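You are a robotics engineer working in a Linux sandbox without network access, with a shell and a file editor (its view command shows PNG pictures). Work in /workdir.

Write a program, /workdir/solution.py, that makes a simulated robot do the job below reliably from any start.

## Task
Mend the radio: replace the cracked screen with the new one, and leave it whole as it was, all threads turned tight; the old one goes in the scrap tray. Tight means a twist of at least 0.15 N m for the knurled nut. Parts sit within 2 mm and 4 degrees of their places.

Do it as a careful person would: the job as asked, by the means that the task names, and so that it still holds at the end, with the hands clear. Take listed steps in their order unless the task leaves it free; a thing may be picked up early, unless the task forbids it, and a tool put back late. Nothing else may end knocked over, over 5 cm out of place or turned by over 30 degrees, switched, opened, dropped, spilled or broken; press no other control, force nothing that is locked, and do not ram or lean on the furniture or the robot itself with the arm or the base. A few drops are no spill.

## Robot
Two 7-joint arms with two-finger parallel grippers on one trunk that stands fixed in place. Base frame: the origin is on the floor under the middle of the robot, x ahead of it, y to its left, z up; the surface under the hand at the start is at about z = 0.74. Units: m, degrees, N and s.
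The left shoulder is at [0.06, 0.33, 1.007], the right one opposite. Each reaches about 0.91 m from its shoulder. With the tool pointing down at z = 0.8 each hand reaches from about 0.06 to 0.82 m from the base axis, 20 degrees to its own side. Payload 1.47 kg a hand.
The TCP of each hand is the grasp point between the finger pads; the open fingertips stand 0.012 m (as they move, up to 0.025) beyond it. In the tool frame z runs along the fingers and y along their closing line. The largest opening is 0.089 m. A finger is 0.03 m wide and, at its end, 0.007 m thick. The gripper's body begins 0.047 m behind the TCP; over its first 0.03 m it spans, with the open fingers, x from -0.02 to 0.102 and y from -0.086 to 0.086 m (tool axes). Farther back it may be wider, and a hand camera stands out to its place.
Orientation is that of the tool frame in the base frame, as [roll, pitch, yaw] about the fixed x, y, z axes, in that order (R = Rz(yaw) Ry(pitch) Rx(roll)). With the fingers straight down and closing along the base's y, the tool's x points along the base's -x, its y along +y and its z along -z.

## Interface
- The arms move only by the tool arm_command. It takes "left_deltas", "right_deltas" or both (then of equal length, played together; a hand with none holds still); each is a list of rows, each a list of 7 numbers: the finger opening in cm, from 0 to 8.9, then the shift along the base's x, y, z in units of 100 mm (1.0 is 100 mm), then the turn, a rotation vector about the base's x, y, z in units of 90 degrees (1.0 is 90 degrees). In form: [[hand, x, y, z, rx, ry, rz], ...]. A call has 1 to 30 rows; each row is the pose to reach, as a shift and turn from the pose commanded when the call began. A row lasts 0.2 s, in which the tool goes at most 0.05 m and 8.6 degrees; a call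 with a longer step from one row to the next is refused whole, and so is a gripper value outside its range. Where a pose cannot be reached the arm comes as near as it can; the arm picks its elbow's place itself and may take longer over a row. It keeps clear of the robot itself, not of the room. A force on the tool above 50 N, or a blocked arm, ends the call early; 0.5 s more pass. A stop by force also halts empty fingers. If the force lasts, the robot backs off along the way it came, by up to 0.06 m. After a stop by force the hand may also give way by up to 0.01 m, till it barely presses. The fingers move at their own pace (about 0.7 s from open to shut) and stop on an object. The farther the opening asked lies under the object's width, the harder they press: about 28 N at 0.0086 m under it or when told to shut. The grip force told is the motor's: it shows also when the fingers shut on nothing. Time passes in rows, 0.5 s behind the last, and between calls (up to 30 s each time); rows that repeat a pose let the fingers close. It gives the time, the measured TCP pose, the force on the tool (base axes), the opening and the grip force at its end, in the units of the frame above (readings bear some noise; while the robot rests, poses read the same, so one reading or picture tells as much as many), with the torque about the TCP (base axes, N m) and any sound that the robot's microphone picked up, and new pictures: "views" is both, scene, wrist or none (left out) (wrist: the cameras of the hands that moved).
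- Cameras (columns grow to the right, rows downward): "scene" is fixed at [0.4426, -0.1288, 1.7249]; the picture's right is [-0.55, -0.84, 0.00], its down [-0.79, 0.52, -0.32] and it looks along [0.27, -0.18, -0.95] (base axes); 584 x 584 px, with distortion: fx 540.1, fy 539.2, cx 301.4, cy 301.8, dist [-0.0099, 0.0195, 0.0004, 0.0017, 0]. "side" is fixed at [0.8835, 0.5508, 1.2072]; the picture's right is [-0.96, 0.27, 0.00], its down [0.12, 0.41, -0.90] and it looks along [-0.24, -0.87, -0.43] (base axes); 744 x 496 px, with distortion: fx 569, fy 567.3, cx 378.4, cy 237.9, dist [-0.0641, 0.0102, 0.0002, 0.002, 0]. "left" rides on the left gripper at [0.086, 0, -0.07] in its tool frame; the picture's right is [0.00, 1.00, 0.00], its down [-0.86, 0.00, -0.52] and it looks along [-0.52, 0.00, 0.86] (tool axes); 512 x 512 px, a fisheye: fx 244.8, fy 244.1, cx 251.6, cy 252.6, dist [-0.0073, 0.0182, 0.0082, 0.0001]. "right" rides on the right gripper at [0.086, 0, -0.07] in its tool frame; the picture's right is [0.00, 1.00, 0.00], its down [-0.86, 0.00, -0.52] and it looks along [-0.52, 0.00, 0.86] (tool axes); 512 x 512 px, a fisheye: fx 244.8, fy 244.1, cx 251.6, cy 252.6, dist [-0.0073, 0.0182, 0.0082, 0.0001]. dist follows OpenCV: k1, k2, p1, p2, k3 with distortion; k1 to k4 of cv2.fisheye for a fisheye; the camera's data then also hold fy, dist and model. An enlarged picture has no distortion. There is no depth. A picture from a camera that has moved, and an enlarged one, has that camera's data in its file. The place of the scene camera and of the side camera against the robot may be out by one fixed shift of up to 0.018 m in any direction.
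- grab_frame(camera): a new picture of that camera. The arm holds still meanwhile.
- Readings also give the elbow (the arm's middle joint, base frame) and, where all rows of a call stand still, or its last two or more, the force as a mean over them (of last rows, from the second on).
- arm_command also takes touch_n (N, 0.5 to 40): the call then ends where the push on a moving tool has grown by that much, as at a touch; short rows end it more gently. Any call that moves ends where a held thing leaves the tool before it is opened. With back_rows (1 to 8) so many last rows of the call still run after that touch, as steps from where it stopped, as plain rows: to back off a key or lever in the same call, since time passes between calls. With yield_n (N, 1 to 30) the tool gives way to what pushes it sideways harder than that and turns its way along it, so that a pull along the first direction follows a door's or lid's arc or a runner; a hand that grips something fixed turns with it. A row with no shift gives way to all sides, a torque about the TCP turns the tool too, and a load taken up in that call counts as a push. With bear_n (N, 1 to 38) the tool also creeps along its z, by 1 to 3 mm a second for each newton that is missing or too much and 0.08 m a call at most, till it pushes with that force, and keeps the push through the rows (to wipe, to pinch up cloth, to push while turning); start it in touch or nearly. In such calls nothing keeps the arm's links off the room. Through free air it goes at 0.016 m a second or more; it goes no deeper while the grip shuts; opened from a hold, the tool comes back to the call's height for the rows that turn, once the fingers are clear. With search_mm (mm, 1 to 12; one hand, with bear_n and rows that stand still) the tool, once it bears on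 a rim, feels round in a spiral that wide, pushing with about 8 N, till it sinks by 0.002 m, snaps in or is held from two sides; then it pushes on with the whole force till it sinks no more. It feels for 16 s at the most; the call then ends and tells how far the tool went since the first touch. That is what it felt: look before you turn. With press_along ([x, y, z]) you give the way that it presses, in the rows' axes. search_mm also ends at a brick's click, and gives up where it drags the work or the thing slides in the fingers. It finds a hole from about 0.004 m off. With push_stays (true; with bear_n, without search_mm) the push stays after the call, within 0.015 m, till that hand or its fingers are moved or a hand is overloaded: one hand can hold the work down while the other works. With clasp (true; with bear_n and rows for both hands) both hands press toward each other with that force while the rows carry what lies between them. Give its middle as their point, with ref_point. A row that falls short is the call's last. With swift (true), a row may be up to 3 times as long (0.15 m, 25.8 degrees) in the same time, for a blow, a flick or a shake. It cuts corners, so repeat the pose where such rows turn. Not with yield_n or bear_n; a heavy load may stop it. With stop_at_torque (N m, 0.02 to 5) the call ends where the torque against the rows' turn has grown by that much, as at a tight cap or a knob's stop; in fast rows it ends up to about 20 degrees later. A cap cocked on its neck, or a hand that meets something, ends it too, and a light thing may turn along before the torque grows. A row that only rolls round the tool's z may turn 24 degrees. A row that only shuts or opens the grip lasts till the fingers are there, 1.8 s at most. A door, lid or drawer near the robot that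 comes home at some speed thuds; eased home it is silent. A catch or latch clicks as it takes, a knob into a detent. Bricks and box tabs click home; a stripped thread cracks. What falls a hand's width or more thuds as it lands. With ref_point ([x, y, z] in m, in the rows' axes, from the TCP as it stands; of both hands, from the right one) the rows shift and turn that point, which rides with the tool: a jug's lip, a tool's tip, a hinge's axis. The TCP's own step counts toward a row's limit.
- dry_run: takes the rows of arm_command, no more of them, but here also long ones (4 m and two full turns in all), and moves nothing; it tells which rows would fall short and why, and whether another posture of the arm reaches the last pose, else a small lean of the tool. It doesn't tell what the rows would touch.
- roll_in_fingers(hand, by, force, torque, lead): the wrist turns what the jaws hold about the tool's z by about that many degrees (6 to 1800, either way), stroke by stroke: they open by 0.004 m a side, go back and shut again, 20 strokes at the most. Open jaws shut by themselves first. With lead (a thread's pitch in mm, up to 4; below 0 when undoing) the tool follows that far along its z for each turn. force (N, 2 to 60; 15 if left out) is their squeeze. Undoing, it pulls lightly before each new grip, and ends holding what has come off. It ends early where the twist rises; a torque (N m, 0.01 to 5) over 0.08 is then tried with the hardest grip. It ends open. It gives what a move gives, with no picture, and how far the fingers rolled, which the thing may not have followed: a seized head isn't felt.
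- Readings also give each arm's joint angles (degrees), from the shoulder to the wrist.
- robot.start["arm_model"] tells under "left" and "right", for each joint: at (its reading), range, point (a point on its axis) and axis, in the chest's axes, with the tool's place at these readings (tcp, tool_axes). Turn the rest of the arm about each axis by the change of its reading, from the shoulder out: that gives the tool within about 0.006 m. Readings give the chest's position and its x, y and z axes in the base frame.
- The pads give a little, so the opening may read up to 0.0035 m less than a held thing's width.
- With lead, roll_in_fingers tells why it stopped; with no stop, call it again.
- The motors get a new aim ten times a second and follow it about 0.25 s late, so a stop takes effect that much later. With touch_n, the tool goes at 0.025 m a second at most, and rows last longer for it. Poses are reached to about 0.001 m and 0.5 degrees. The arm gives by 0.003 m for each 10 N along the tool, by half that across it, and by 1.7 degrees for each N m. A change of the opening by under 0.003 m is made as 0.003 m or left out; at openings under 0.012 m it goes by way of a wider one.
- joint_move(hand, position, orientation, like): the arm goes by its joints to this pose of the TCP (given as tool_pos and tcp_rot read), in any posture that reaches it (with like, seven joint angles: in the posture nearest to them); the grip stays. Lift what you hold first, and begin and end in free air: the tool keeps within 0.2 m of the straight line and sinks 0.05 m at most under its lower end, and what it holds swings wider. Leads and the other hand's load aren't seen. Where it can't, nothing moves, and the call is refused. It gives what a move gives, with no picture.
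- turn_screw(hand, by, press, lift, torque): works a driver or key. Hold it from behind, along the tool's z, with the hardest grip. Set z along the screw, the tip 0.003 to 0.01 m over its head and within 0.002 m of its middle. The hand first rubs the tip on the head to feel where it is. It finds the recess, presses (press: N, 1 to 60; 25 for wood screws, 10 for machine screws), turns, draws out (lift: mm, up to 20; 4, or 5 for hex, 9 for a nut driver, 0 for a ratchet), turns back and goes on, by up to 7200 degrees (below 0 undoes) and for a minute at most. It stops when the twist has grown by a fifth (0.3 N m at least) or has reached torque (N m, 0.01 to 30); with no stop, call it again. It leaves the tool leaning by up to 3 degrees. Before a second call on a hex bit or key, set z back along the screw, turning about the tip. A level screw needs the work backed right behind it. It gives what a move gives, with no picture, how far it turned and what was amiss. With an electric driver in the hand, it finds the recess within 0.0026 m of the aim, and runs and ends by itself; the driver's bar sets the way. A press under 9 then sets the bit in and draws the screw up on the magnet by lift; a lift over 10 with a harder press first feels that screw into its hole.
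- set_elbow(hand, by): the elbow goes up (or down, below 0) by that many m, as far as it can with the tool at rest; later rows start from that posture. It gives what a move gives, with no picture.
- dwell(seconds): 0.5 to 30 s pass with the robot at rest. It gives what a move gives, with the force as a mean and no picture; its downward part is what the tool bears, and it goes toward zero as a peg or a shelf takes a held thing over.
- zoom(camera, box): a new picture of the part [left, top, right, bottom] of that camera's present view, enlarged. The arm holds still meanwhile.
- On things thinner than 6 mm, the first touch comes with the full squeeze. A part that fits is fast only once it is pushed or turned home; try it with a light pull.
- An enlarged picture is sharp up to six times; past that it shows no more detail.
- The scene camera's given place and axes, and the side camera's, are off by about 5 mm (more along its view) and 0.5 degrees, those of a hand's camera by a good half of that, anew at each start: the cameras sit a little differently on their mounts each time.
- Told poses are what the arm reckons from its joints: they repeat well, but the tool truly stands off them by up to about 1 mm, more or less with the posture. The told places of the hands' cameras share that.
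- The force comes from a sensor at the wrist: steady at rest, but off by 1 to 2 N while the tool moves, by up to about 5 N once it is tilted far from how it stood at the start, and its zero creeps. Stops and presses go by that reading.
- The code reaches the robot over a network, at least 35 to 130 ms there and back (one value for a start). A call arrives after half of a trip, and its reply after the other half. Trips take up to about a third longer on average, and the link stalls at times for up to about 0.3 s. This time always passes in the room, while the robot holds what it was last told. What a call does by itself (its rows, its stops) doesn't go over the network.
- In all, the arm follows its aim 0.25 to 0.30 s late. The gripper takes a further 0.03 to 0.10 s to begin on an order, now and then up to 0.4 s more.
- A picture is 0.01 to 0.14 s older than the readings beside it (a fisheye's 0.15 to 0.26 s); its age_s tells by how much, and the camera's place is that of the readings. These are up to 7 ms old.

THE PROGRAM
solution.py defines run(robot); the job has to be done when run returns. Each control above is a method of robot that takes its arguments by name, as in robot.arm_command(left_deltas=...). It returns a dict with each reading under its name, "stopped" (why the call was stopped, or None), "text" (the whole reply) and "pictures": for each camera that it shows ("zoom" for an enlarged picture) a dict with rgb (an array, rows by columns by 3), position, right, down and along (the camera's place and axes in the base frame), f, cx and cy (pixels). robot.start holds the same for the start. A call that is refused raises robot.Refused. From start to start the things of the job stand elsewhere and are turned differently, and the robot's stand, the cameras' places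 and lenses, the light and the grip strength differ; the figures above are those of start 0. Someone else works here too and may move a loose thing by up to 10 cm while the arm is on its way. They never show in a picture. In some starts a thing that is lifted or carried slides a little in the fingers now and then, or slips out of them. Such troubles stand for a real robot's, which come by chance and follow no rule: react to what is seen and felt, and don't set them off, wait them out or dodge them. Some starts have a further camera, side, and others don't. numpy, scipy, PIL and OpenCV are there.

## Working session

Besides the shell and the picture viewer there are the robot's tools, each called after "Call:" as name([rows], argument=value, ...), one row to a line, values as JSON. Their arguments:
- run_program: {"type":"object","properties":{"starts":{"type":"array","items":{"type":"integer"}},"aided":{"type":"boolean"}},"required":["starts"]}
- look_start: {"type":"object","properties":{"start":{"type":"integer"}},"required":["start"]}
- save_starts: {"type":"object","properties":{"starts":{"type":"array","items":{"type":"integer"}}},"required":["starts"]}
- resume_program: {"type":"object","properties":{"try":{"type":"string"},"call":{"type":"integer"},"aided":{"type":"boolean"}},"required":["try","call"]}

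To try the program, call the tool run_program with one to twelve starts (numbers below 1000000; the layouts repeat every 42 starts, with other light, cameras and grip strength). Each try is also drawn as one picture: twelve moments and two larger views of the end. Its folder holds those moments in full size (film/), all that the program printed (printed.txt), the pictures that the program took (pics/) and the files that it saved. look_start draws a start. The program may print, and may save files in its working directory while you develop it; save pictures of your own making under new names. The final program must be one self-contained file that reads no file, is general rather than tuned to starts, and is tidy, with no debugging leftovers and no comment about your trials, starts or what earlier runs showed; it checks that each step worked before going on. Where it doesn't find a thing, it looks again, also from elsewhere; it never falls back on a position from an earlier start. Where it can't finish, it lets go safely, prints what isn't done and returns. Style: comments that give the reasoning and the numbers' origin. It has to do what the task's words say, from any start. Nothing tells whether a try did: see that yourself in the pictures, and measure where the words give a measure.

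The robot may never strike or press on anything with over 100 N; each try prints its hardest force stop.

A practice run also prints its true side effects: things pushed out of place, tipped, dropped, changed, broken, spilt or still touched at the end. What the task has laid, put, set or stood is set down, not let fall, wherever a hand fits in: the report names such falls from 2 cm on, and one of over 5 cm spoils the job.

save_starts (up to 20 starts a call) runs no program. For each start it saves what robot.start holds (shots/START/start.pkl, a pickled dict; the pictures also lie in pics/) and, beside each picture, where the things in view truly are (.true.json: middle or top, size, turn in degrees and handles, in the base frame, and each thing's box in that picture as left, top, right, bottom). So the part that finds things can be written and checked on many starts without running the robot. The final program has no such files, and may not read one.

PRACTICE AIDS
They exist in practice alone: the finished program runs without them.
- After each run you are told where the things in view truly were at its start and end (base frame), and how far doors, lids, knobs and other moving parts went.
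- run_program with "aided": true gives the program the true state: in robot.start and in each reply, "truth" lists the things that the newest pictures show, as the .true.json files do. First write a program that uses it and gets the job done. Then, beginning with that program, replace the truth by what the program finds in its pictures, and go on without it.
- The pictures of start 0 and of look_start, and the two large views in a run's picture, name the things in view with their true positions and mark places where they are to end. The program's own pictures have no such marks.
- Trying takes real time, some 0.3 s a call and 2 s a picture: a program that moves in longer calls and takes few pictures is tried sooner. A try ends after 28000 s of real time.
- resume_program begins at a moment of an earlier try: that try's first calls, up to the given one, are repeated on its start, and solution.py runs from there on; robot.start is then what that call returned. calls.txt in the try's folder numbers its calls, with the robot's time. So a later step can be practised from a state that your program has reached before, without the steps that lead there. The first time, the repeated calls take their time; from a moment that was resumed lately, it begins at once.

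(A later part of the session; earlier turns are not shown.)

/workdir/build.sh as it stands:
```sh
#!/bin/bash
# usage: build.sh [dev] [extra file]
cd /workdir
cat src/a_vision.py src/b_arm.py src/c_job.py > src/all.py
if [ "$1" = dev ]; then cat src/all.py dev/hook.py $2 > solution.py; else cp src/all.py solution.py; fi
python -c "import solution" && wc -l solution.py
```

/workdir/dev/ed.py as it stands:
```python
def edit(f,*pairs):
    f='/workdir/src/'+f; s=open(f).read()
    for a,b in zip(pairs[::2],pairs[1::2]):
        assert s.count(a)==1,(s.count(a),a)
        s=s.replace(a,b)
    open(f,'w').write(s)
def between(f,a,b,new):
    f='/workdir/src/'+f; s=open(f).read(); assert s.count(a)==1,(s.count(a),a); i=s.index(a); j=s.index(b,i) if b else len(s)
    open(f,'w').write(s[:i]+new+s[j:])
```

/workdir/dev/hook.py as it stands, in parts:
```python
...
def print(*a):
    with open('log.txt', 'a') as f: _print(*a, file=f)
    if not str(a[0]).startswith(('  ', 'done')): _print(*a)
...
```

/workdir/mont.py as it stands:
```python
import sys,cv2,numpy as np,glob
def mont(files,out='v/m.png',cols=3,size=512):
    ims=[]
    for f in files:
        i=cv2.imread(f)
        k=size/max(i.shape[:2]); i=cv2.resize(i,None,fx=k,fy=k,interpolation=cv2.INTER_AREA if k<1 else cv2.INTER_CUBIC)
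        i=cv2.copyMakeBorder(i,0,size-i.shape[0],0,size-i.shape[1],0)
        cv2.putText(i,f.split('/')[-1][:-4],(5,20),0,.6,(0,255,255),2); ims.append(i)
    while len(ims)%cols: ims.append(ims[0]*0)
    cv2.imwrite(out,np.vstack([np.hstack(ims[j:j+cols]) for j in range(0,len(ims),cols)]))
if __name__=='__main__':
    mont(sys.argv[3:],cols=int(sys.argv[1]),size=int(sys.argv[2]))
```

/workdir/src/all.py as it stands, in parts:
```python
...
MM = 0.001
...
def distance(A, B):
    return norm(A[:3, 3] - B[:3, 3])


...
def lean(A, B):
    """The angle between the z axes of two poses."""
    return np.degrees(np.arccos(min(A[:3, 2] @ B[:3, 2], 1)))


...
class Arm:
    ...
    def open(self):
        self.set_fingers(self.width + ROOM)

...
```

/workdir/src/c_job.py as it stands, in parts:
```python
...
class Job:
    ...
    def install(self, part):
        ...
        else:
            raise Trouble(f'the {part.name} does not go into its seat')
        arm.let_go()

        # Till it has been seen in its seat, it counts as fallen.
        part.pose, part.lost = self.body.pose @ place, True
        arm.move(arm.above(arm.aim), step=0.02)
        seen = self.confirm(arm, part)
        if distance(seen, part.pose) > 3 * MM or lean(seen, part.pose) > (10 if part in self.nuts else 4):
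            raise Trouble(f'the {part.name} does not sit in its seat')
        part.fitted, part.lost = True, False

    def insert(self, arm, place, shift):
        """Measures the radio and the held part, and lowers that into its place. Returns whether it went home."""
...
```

```bash
cd /workdir && python - <<'E'
import re,glob,collections
st=collections.defaultdict(collections.Counter)
for f in sorted(glob.glob('runs/03[5-9]*/log.txt')+glob.glob('runs/04*/log.txt')):
    name=None;n=0
    for l in open(f):
        m=re.search(r'\] step (.*)',l)
        if m or l.startswith('END'):
            if n: st[re.sub('left|right','',name)][n]+=1
            name=m and m[1]; n=0
        if 'measure_hold<insert' in l: n+=1
for k,v in st.items(): print(k,sorted(v.items()))
E
grep -l "does not go into" runs/0{3[5-9],4}*/printed.txt
grep -v -E "recog|cand " runs/049_start186/log.txt | cut -c1-230 > /tmp/l186.txt; n=$(grep -n "does not sit in its seat" /tmp/l186.txt | head -1| cut -d: -f1); sed -n "$((n-22)),$((n+62))p" /tmp/l186.txt
```

```text
fit the new screen [(1, 46), (3, 1), (8, 1)]
fit the screen frame [(1, 47)]
fit the face plate [(1, 47)]
screw the  nut on tight [(1, 81), (2, 11), (9, 1)]
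runs/045_start161/printed.txt
runs/049_start188/printed.txt
done: put the cracked screen in the scrap tray
  [ 482.5 #275] step fit the new screen
    [ 485.1 #276] r move 9 [   4.9     6.13 -224.57   61.97   -2.79    9.68  -17.61]  -> [ 732.4 -244.3  905.8] [179.9, 0.0, 7.2] F [0.0, 0.1, 0.0] Mz 0.01 w 0.0488 g 0.1 j 4 47 5 2 | 
    [ 488.3 #278] r move 11 [   4.9  -203.41  221.59  -56.94    0.03    0.01   25.98]  -> [528.7 -23.  849.1] [179.8, 0.0, 32.9] F [-0.3, 0.1, -0.3] Mz 0.0 w 0.0488 g 0.0 j 19 25 15 6 | 
    [ 491.9 #280] r move 14 [  4.9   33.71  21.75  -5.03   0.06  -0.01 -85.04]  -> [562.9  -0.9 844.3] [179.9, 0.0, -52.0] F [0.0, 0.2, 0.2] Mz 0.0 w 0.0488 g 0.0 j 32 32 0 85 | 
  [ 491.9 #281] fit SCREEN confirm<pick (562.6 -0.6 739.0 | 0.0 0.0 128.1) d (0.6 -0.3 0.2 | 0.0 0.0 0.0) q 1.00 pic 281
    [ 493.6 #282] r move 4 [ 4.9   0.11  0.15 -0.09  0.02 -0.02  0.03]  -> [562.9  -1.  844.3] [179.9, 0.0, -52.0] F [-0.2, 0.1, 0.1] Mz 0.0 w 0.0488 g 0.0 j 32 32 0 85 | 
    [ 497.3 #283] r move 15 [  4.9   -0.01   0.02 -72.09   0.02  -0.02   0.02] {'touch_n': 5} -> [562.9  -1.  771.6] [179.9, 0.0, -52.0] F [-0.1, 0.1, 0.2] Mz 0.0 w 0.0488 g 0.1 j 32 39 0 85 | 
    [ 498.3 #284] r set_fingers 1 [0. 0. 0. 0. 0. 0. 0.]  -> [562.8  -1.1 772.5] [-179.9, 0.0, -52.0] F [-0.1, 0.2, 0.2] Mz 0.0 w 0.032 g 26.7 j 32 38 0 85 | 
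    [ 501.1 #285] r move 10 [ 0.   0.   0.  76.5  0.   0.   0. ]  -> [562.8  -0.9 848.4] [-179.9, 0.0, -52.0] F [-0.2, -0.1, -0.6] Mz 0.0 w 0.032 g 26.7 j 32 31 0 85 | 
  [ 501.1 #286] askew SCREEN measure_hold<pick (562.4 -0.7 816.4 | 0.0 0.0 128.1) d (0.3 0.4 0.5 | 0.0 0.0 0.0) q 0.97 pic 286
    [ 505.0 #287] r move 15 [   0.    139.1  -238.23   -0.53    0.03   -0.1   -43.26]  -> [ 701.8 -239.7  847.5] [180.0, -0.1, -95.0] F [0.0, 0.2, -0.5] Mz 0.01 w 0.032 g 26.8 j 16 42 -11 98 | 
  [ 505.0 #288] fit BODY confirm<confirm_radio (747.1 -242.5 739.9 | 0.0 0.0 -94.9) d (-0.3 -0.5 -0.6 | 0.0 0.0 0.1) q 0.91 pic 288
    [ 506.7 #289] r move 4 [ 0.   -0.44  0.35  0.14  0.03 -0.03  0.09]  -> [ 701.8 -239.5  847.6] [180.0, -0.1, -95.0] F [-0.1, 0.1, -0.4] Mz 0.01 w 0.032 g 27.1 j 16 42 -11 98 | 
  [ 506.7 #290] askew SCREEN measure_hold<insert (701.6 -239.1 815.6 | 0.1 0.1 85.1) d (0.0 -0.0 -0.0 | -0.0 0.0 0.0) q 0.97 pic 290
    [ 508.5 #291] r move 4 [ 0.   -0.12  0.15  0.13  0.03 -0.03 -0.01]  -> [ 701.1 -238.8  847.6] [-179.9, -0.1, -95.0] F [-0.2, 0.0, -0.3] Mz 0.0 w 0.032 g 26.3 j 16 42 -11 98 | 
    [ 511.1 #292] r move 10 [  0.     0.1   -0.06 -46.01   0.03  -0.    -0.01] {'touch_n': 4} -> [ 701.1 -238.8  802. ] [180.0, 0.0, -95.0] F [0.0, 0.0, -0.2] Mz 0.0 w 0.032 g 27.0 j 16 45 -11 98 | 
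    [ 513.1 #293] r move 9 [  0.   0.   0. -17.  -0.  -0.  -0.] {'touch_n': 3} -> [ 701.7 -239.1  793.3] [180.0, 0.0, -95.0] F [0.2, 0.3, 0.4] Mz 0.0 w 0.032 g 26.8 j 15 46 -11 97 | stopped in row 7 (right hand): TOUCH
    [ 514.4 #294] r move 5 [ 0.    0.    0.   -8.43 -0.   -0.   -0.  ] {'touch_n': 3} -> [ 701.6 -239.1  793.3] [180.0, 0.0, -95.0] F [0.0, -0.1, 0.4] Mz 0.0 w 0.032 g 27.0 j 15 46 -11 97 | stopped in row 3 (right hand): TOUCH
    [ 515.4 #295] r set_fingers 1 [4.9 0.  0.  0.  0.  0.  0. ]  -> [ 701.6 -239.1  793.3] [180.0, 0.0, -95.0] F [0.0, 0.1, 0.0] Mz 0.0 w 0.0488 g 0.1 j 15 46 -11 97 | 
    [ 516.7 #296] r move 3 [ 4.9  0.   0.  50.7  0.   0.   0. ]  -> [ 701.6 -239.2  842.7] [180.0, -0.1, -95.0] F [-0.4, 0.2, -0.2] Mz 0.0 w 0.0488 g 0.0 j 16 42 -11 98 | 
  [ 516.7 #297] askew SCREEN confirm<install (701.2 -237.9 757.2 | 0.0 0.0 85.3) d (0.6 0.1 -3.7 | 0.0 0.0 0.3) q 0.93 pic 297
fit the new screen: the new screen does not sit in its seat
    [ 520.8 #298] r move 16 [  4.9  -39.76  -5.23  28.5   -0.08   0.08 103.15]  -> [ 661.7 -244.   872.5] [-179.8, 0.0, 8.0] F [-0.1, 0.2, -0.1] Mz 0.01 w 0.0488 g 0.2 j 2 31 6 2 | 
    [ 525.0 #300] r move 13 [  4.9   39.47   5.83 -28.5   -0.04  -0.05  77.58]  -> [ 701.6 -238.6  843.5] [-179.8, 0.1, 85.5] F [-0.3, 0.1, 0.2] Mz 0.0 w 0.0488 g 0.0 j -5 43 19 -69 | 
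  [ 525.0 #301] askew SCREEN confirm<pick (702.1 -238.5 761.2 | 0.0 0.0 85.2) d (-0.1 -1.0 2.1 | 0.0 0.0 -0.5) q 1.00 pic 301
    [ 526.7 #302] r move 4 [ 4.9   0.72 -1.26  0.15  0.03 -0.06 -0.42]  -> [ 702.  -239.3  843.5] [-179.8, 0.1, 85.5] F [-0.4, 0.1, 0.2] Mz 0.01 w 0.0488 g 0.1 j -5 43 19 -69 | 
    [ 529.6 #303] r move 11 [  4.9    0.01  -0.11 -52.73   0.03  -0.06  -0.09] {'touch_n': 5} -> [ 702.  -239.7  791.2] [-179.8, 0.1, 85.0] F [-0.1, 0.1, 0.2] Mz 0.01 w 0.0488 g 0.1 j -4 47 18 -68 | 
    [ 530.6 #304] r set_fingers 1 [0. 0. 0. 0. 0. 0. 0.]  -> [ 701.7 -239.6  791. ] [-179.8, 0.1, 85.0] F [-0.7, 0.3, 0.6] Mz -0.01 w 0.032 g 26.8 j -4 47 18 -68 | 
    [ 532.9 #305] r move 8 [ 0.    0.    0.   56.75  0.    0.    0.  ]  -> [ 702.2 -239.   848.2] [-179.8, 0.1, 85.0] F [-0.2, -0.1, -0.3] Mz 0.0 w 0.032 g 26.9 j -4 43 19 -69 | 
  [ 532.9 #306] askew SCREEN measure_hold<pick (702.4 -238.3 818.2 | 0.0 0.0 85.1) d (0.7 0.1 1.9 | 0.0 0.0 -0.1) q 0.99 pic 306
  [ 532.9 #306] spot new screen (515.0 -380.0 740.0 | 0.0 0.0 0.0)
    [ 536.4 #307] r move 13 [   0.   -187.25 -141.     -1.88   -0.08    0.21   -0.19]  -> [ 514.7 -380.3  845.8] [-179.8, 0.0, 85.0] F [-0.2, 0.2, 0.1] Mz 0.0 w 0.032 g 26.4 j -25 8 19 -88 | 
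  [ 536.4 #308] askew SCREEN measure_hold<set_down (514.9 -379.6 815.8 | -0.0 -0.1 85.1) d (0.0 0.0 -0.0 | 0.0 0.0 0.0) q 0.99 pic 308
    [ 538.1 #309] r move 4 [ 0.    0.03 -0.12  0.09 -0.03  0.   -0.04]  -> [ 514.7 -380.3  845.8] [-179.8, 0.0, 85.0] F [-0.6, 0.1, 0.0] Mz 0.0 w 0.032 g 26.3 j -25 8 19 -88 | 
    [ 541.3 #310] r move 13 [  0.     0.02  -0.11 -63.93  -0.03   0.    -0.01] {'touch_n': 4} -> [ 515.  -380.8  781.8] [-179.8, 0.0, 85.0] F [0.0, 0.1, -0.1] Mz 0.01 w 0.032 g 26.0 j -24 16 17 -84 | 
    [ 543.8 #311] r move 11 [  0.   0.   0. -20.   0.   0.   0.] {'touch_n': 2.5} -> [ 514.9 -381.2  770.2] [-179.8, 0.0, 85.0] F [-0.4, -0.2, 0.4] Mz 0.01 w 0.032 g 26.4 j -23 18 16 -84 | stopped in row 9 (right hand): TOUCH
    [ 544.9 #312] r move 5 [ 0.    0.    0.   -8.18  0.    0.    0.  ] {'touch_n': 2.5} -> [ 515.  -381.2  770.2] [-179.8, 0.0, 85.0] F [-0.4, 0.0, 0.3] Mz 0.01 w 0.032 g 26.4 j -23 18 16 -84 | stopped in row 3 (right hand): TOUCH
    [ 546.0 #313] r set_fingers 1 [4.9 0.  0.  0.  0.  0.  0. ]  -> [ 515.  -381.2  770.2] [-179.8, 0.0, 85.0] F [-0.4, 0.0, 0.0] Mz 0.01 w 0.0488 g 0.1 j -23 18 16 -84 | 
    [ 547.4 #314] r move 4 [ 4.9  0.   0.  73.8  0.   0.   0. ]  -> [ 514.1 -380.5  843.5] [-179.9, 0.0, 85.0] F [-0.3, -0.1, -0.3] Mz 0.01 w 0.0488 g 0.1 j -25 8 19 -88 | 
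    [ 551.1 #315] r move 15 [  4.9  -39.54   5.05  28.5   -0.1   -0.23 -91.23]  -> [ 475.  -375.5  872.2] [-179.9, -0.1, -6.2] F [0.0, -0.2, 0.3] Mz 0.01 w 0.0488 g 0.0 j -21 -2 15 0 | 
    [ 553.1 #317] r move 4 [  4.9   -0.7   -0.58 -25.84  -0.03   0.03  -0.11]  -> [ 474.4 -376.5  847.1] [-179.9, -0.1, -6.2] F [-0.1, 0.1, 0.3] Mz 0.0 w 0.0488 g 0.0 j -21 0 15 0 | 
    [ 556.5 #319] r move 11 [  4.9  257.8  131.83  59.27  -0.03   0.03  13.56]  -> [ 732.4 -244.4  905.7] [180.0, 0.4, 7.1] F [-0.3, 0.1, 0.2] Mz 0.01 w 0.0488 g 0.1 j -1 48 16 5 | 
    [ 559.7 #321] r move 11 [   4.9  -257.59 -131.79  -56.91    0.     -0.12  -13.57]  -> [ 474.7 -376.4  849. ] [180.0, 0.2, -6.5] F [-0.1, 0.1, 0.6] Mz 0.0 w 0.0488 g 0.1 j -22 0 16 0 | 
    [ 563.6 #323] r move 15 [  4.9   39.49  -4.28  -5.    -0.05  -0.04 -88.45]  -> [ 514.4 -380.7  844.1] [179.9, 0.0, -94.9] F [-0.7, 0.2, 0.4] Mz 0.01 w 0.0488 g 0.0 j -17 8 10 90 | 
  [ 563.6 #324] fit SCREEN confirm<pick (514.9 -379.9 739.0 | 0.0 0.0 85.1) d (0.7 -0.7 1.0 | 0.0 0.0 -0.0) q 0.92 pic 324
    [ 565.3 #325] r move 4 [ 4.9   0.6   0.18 -0.03 -0.   -0.03 -0.02]  -> [ 514.4 -380.7  844.1] [179.9, 0.0, -94.9] F [-0.5, 0.1, 0.1] Mz 0.01 w 0.0488 g 0.1 j -17 8 10 90 | 
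    [ 569.2 #326] r move 15 [  4.9    0.14   0.09 -72.03  -0.    -0.03   0.  ] {'touch_n': 5} -> [ 515.3 -380.   773.6] [-180.0, 0.1, -94.9] F [-0.5, 0.1, 0.8] Mz 0.0 w 0.0488 g 0.0 j -18 17 11 93 | stopped in row 15 (right hand):
    [ 570.1 #327] r move 1 [ 4.9   0.    0.   -1.6  -0.   -0.03  0.  ] {'touch_n': 5} -> [ 515.2 -380.1  773.4] [-179.8, 0.1, -94.8] F [-1.1, 1.0, 3.4] Mz 0.04 w 0.0488 g 0.3 j -18 17 11 93 | 
    [ 571.3 #328] r set_fingers 1 [0. 0. 0. 0. 0. 0. 0.]  -> [ 515.  -380.6  771.7] [-179.9, 0.0, -94.7] F [-0.5, -0.3, 0.4] Mz 0.01 w 0.0 g 19.7 j -18 17 11 93 | 
    [ 572.6 #329] r set_fingers 1 [4.9 0.  0.  0.  0.  0.  0. ]  -> [ 515.1 -380.6  771.7] [-179.9, 0.0, -94.7] F [-0.3, 0.0, 0.5] Mz 0.01 w 0.0488 g 0.0 j -18 17 11 93 | 
fit the new screen: the fingers did not shut on the new screen
    [ 574.2 #330] r move 5 [ 4.9  0.   0.  72.   0.   0.   0. ]  -> [ 514.6 -380.5  843.6] [-179.9, 0.0, -94.7] F [-0.4, -0.2, 0.2] Mz 0.01 w 0.0488 g 0.0 j -18 8 12 90 | 
    [ 578.2 #331] r move 16 [  4.9  217.57 135.96  62.     0.    -0.   102.13]  -> [ 732.3 -244.5  905.8] [-179.9, -0.1, 7.1] F [-0.2, -0.1, 0.1] Mz 0.01 w 0.0488 g 0.1 j -5 49 24 8 | 
    [ 581.6 #333] r move 11 [   4.9  -257.29 -131.54  -56.94   -0.03    0.03  -13.53]  -> [ 474.9 -375.6  848.5] [180.0, 0.0, -6.3] F [0.1, 0.2, 0.3] Mz 0.01 w 0.0488 g 0.1 j -33 0 27 0 | 
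    [ 583.9 #335] r move 7 [  4.9   39.82  -4.53 121.15   0.    -0.    -0.01]  -> [ 514.6 -380.5  970.5] [180.0, 0.0, -6.3] F [-0.5, 0.2, 0.1] Mz 0.01 w 0.0488 g 0.1 j -32 -2 25 -1 | 
    [ 586.1 #337] r move 5 [  4.9   53.08 -22.97  -0.15   0.     0.    -1.91]  -> [ 568.8 -403.5  969.6] [-180.0, -0.1, -8.2] F [-0.3, 0.1, 0.4] Mz 0.0 w 0.0488 g 0.0 j -31 9 25 3 | 
    [ 588.4 #339] r move 7 [   4.9   -41.67    4.56 -124.48    0.      0.03   -0.18]  -> [ 526.1 -398.6  845. ] [-180.0, -0.1, -8.2] F [-0.1, -0.3, 0.1] Mz 0.0 w 0.0488 g 0.1 j -35 11 27 5 | 
    [ 592.2 #341] r move 15 [  4.9   39.85  -5.43  -1.28   0.03   0.02 -89.4 ]  -> [ 566.4 -404.2  843.9] [-180.0, 0.2, -98.0] F [-0.1, 0.1, 0.4] Mz 0.0 w 0.0488 g 0.0 j -21 17 13 93 | 
  [ 592.2 #342] fit SCREEN confirm<pick (566.8 -403.2 738.6 | 0.0 0.0 82.2) d (1.1 -0.4 0.6 | 0.0 0.0 -0.0) q 0.90 pic 342
    [ 593.9 #343] r move 4 [ 4.9   0.4   0.34  0.03 -0.06  0.01  0.05]  -> [ 566.4 -404.2  843.9] [-180.0, 0.2, -97.9] F [0.0, 0.1, 0.3] Mz 0.01 w 0.0488 g 0.0 j -21 17 13 93 | 
    [ 597.6 #344] r move 15 [  4.9    0.08   0.1  -71.97  -0.06   0.01   0.04] {'touch_n': 5} -> [ 566.5 -404.2  772.2] [-180.0, 0.2, -97.9] F [-0.1, 0.3, 0.1] Mz 0.01 w 0.0488 g 0.0 j -21 25 13 96 | 
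    [ 599.1 #345] r set_fingers 1 [0. 0. 0. 0. 0. 0. 0.]  -> [ 566.7 -404.2  772.4] [-180.0, 0.2, -97.9] F [-0.8, 0.1, 2.8] Mz 0.01 w 0.032 g 27.2 j -21 25 13 96 | 
    [ 601.8 #346] r move 10 [ 0.   0.   0.  76.4  0.   0.   0. ]  -> [ 566.6 -404.   848.5] [-180.0, 0.1, -97.9] F [-0.3, 0.0, -0.1] Mz 0.0 w 0.032 g 27.1 j -22 17 14 93 | 
  [ 601.8 #347] askew SCREEN measure_hold<pick (566.4 -403.7 816.2 | 0.0 0.1 82.4) d (0.0 0.2 0.1 | 0.0 0.0 0.1) q 0.97 pic 347
    [ 605.2 #348] r move 12 [  0.   135.19 164.82  -0.07   0.2   -0.02   2.49]  -> [ 701.6 -239.   848.4] [-180.0, 0.1, -95.4] F [-0.5, 0.0, 0.1] Mz 0.01 w 0.032 g 26.7 j -3 42 16 110 | 
  [ 605.2 #349] fit BODY confirm<confirm_radio (747.2 -242.1 740.1 | 0.0 0.0 -95.0) d (-0.6 -0.3 0.5 | 0.0 0.0 0.0) q 0.91 pic 349
    [ 606.8 #350] r move 4 [ 0.   -0.17  0.55 -0.02  0.03 -0.    0.07]  -> [ 702.4 -238.4  848.1] [-180.0, 0.1, -95.4] F [-0.3, 0.1, -0.1] Mz 0.01 w 0.032 g 26.7 j -3 43 16 110 | 
  [ 606.8 #351] askew SCREEN measure_hold<insert (702.2 -238.2 815.8 | 0.0 0.1 84.9) d (-0.0 0.0 0.0 | 0.0 0.0 -0.0) q 0.97 pic 351
    [ 608.5 #352] r move 4 [ 0.   -0.23  0.02  0.03  0.03 -0.    0.06]  -> [ 702.4 -238.4  848.2] [-180.0, 0.1, -95.4] F [-0.2, 0.2, 0.0] Mz 0.01 w 0.032 g 27.3 j -3 43 16 110 | 
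    [ 611.2 #353] r move 10 [  0.    -0.24  -0.01 -45.83   0.03  -0.     0.05] {'touch_n': 4} -> [ 701.5 -238.3  802. ] [180.0, 0.1, -94.9] F [-0.1, 0.2, 0.0] Mz 0.01 w 0.032 g 26.8 j -2 46 15 110 | 
    [ 613.4 #354] r move 9 [  0.   0.   0. -17.   0.  -0.   0.] {'touch_n': 3} -> [ 701.8 -238.6  793.5] [180.0, 0.1, -94.9] F [-0.3, 0.0, 0.3] Mz 0.0 w 0.032 g 27.2 j -2 47 15 110 | stopped in row 8 (right hand): TOUCH
    [ 614.6 #355] r move 5 [ 0.    0.    0.   -8.06  0.   -0.    0.  ] {'touch_n': 3} -> [ 701.8 -238.6  793.5] [180.0, 0.1, -94.9] F [0.0, 0.3, 0.5] Mz 0.01 w 0.032 g 26.7 j -2 47 15 110 | stopped in row 3 (right hand): TOUCH
    [ 615.8 #356] r set_fingers 1 [4.9 0.  0.  0.  0.  0.  0. ]  -> [ 701.8 -238.7  793.5] [180.0, 0.1, -94.9] F [-0.3, 0.0, 0.2] Mz 0.01 w 0.0488 g 0.0 j -2 47 15 110 | 
    [ 617.1 #357] r move 3 [ 4.9  0.   0.  50.5  0.   0.   0. ]  -> [ 701.  -238.1  843.2] [180.0, 0.1, -94.9] F [-0.3, -0.1, -0.2] Mz 0.0 w 0.0488 g 0.1 j -2 43 15 109 | 
  [ 617.1 #358] askew SCREEN confirm<install (701.2 -237.4 757.7 | 0.0 0.0 85.5) d (0.7 0.3 -3.4 | 0.0 0.0 0.5) q 0.92 pic 358
fit the new screen: the new screen does not sit in its seat
    [ 621.2 #359] r move 16 [  4.9  -39.81  -5.37  28.5   -0.16  -0.17 103.38]  -> [ 661.1 -243.8  872.5] [-179.9, 0.0, 8.3] F [-0.1, 0.2, 0.2] Mz 0.01 w 0.0488 g 0.1 j -18 36 35 13 | 
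    [ 625.2 #361] r move 13 [  4.9   39.72   5.7  -28.5   -0.02  -0.02  77.56]  -> [ 701.4 -237.9  843.9] [-179.9, 0.1, 85.9] F [-0.4, 0.1, 0.2] Mz 0.0 w 0.0488 g 0.0 j -20 51 44 -59 | 
  [ 625.2 #362] askew SCREEN confirm<pick (702.1 -238.3 761.3 | 0.0 0.0 85.4) d (-0.2 -0.8 2.3 | 0.0 0.0 -0.3) q 1.00 pic 362
    [ 627.0 #363] r move 4 [ 4.9   0.69 -1.55  0.03  0.03 -0.03 -0.37]  -> [ 702.1 -239.9  844.3] [-179.9, 0.1, 85.3] F [0.2, 0.1, 0.0] Mz 0.0 w 0.0488 g 0.1 j -20 51 44 -58 | 
    [ 629.8 #364] r move 11 [  4.9   -0.02   0.09 -53.1    0.03  -0.03   0.04] {'touch_n': 5} -> [ 702.1 -239.8  790.4] [-179.9, 0.1, 85.4] F [-0.2, 0.1, 0.4] Mz 0.01 w 0.0488 g 0.0 j -20 55 43 -57 | 
    [ 631.0 #365] r set_fingers 1 [0. 0. 0. 0. 0. 0. 0.]  -> [ 702.  -239.8  790.3] [-179.9, 0.0, 85.3] F [-0.9, 0.5, 0.6] Mz -0.01 w 0.0325 g 26.4 j -20 55 43 -57 | 
    [ 633.3 #366] r move 8 [ 0.    0.    0.   56.31  0.    0.    0.  ]  -> [ 702.2 -239.7  847.4] [-179.9, 0.1, 85.3] F [0.0, 0.4, -0.1] Mz 0.0 w 0.032 g 27.0 j -20 51 45 -58 | 
  [ 633.3 #367] askew SCREEN measure_hold<pick (702.6 -238.3 818.2 | -0.0 0.1 85.1) d (1.3 -0.2 2.2 | 0.0 0.0 -0.4) q 0.99 pic 367
```

```bash
cd /workdir && python - <<'E'
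import re,glob,collections,numpy as np
st=collections.defaultdict(list)
for f in sorted(glob.glob('runs/03[5-9]*/log.txt')+glob.glob('runs/04*/log.txt')):
    for l in open(f):
        m=re.search(r'askew (\w+) confirm<install .*? d \((.*?) \| (.*?)\) q (\S+)',l)
        if m: st[m[1]].append([*map(float,m[2].split()+m[3].split()),float(m[4])])
for k,v in st.items():
    v=np.array(v); print(k,len(v)); print(' lateral',np.sort(np.hypot(v[:,0],v[:,1]))[-6:].round(1)); print(' z',np.sort(v[:,2])[:8],np.sort(v[:,2])[-8:]); print(' lean',np.sort(np.hypot(v[:,3],v[:,4]))[-6:].round(1),' q',np.sort(v[:,6])[:6])
E
grep -l "does not sit" runs/0{3[5-9],4}*/printed.txt
```

```text
SCREEN 50
 lateral [0.9 1.  1.  1.  1.1 1.1]
 z [-3.7 -3.4 -1.3 -0.9 -0.6 -0.6 -0.5 -0.5] [0.9 1.1 1.2 1.3 1.6 1.8 2.1 2.1]
 lean [0. 0. 0. 0. 0. 0.]  q [0.82 0.85 0.86 0.87 0.89 0.92]
FRAME 47
 lateral [1.2 1.3 1.3 1.3 1.4 1.4]
 z [-2.3 -2.1 -1.9 -1.7 -1.7 -1.6 -1.6 -1.5] [0.  0.1 0.1 0.2 0.2 0.3 0.4 1.1]
 lean [0. 0. 0. 0. 0. 0.]  q [0.9  0.9  0.91 0.92 0.92 0.93]
PLATE 47
 lateral [0.8 0.8 0.9 1.  1.2 1.6]
 z [-1.6 -1.3 -1.1 -0.9 -0.9 -0.9 -0.8 -0.7] [0.6 0.8 0.9 1.  1.2 1.3 1.3 1.6]
 lean [0. 0. 0. 0. 0. 0.]  q [0.92 0.93 0.95 0.98 0.98 0.99]
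NUT 93
 lateral [1.8 1.9 1.9 2.1 2.1 2.6]
 z [-1.5 -1.2 -1.2 -1.1 -1.  -1.  -0.9 -0.8] [0.7 0.7 0.7 0.8 0.8 0.9 0.9 1.1]
 lean [0. 0. 0. 0. 0. 0.]  q [1. 1. 1. 1. 1. 1.]
runs/049_start186/printed.txt
```

```bash
cd /workdir && python mont.py 2 500 runs/049_start186/f0297.jpg runs/049_start186/f0301.jpg
```

```text
(no output)
```

View /workdir/v/m.png

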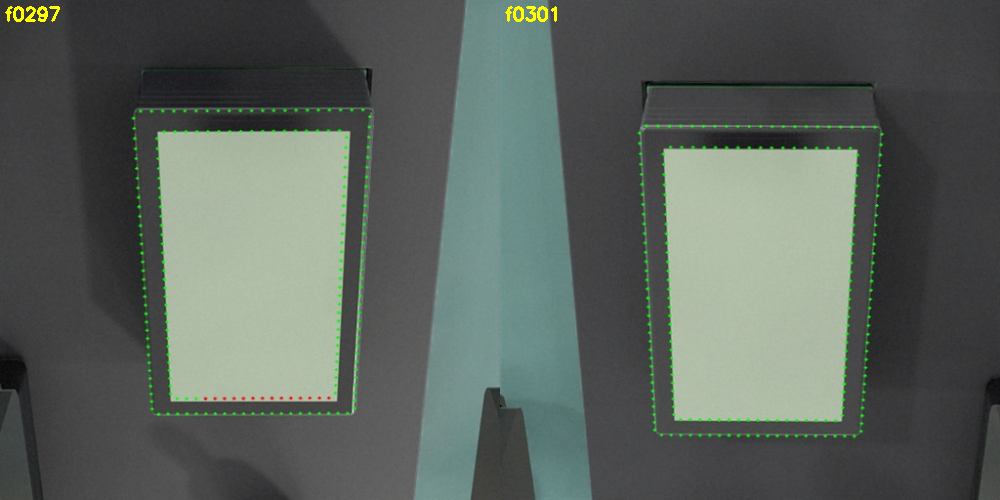

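```bash
cd /workdir && python - <<'E'
import sys; sys.path.insert(0,'dev')
from ed import edit
edit('c_job.py','''        if distance(seen, part.pose) > 3 * MM or lean(seen, part.pose) > (10 if part in self.nuts else 4):
''','''        x, y, z = (seen - part.pose)[:3, 3]  # it cannot lie under its seat, so a z below 0 is the camera's error
        if max(np.hypot(x, y), z) > 3 * MM or lean(seen, part.pose) > (10 if part in self.nuts else 4):
''')
E
./build.sh && python dev/mock.py 0 1 2 3 | cut -c1-120; ./build.sh dev dev/drop.py
```

```text
1438 solution.py
0 OK t 684 tilt 20 {'right', 'left'} [] ['the radio is mended']
1 OK t 639 tilt 0 {'right'} [] ['the radio is mended']
2 OK t 667 tilt 5 {'right'} [] ['the radio is mended']
3 OK t 685 tilt 20 {'right', 'left'} [] ['the radio is mended']
1562 solution.py
```

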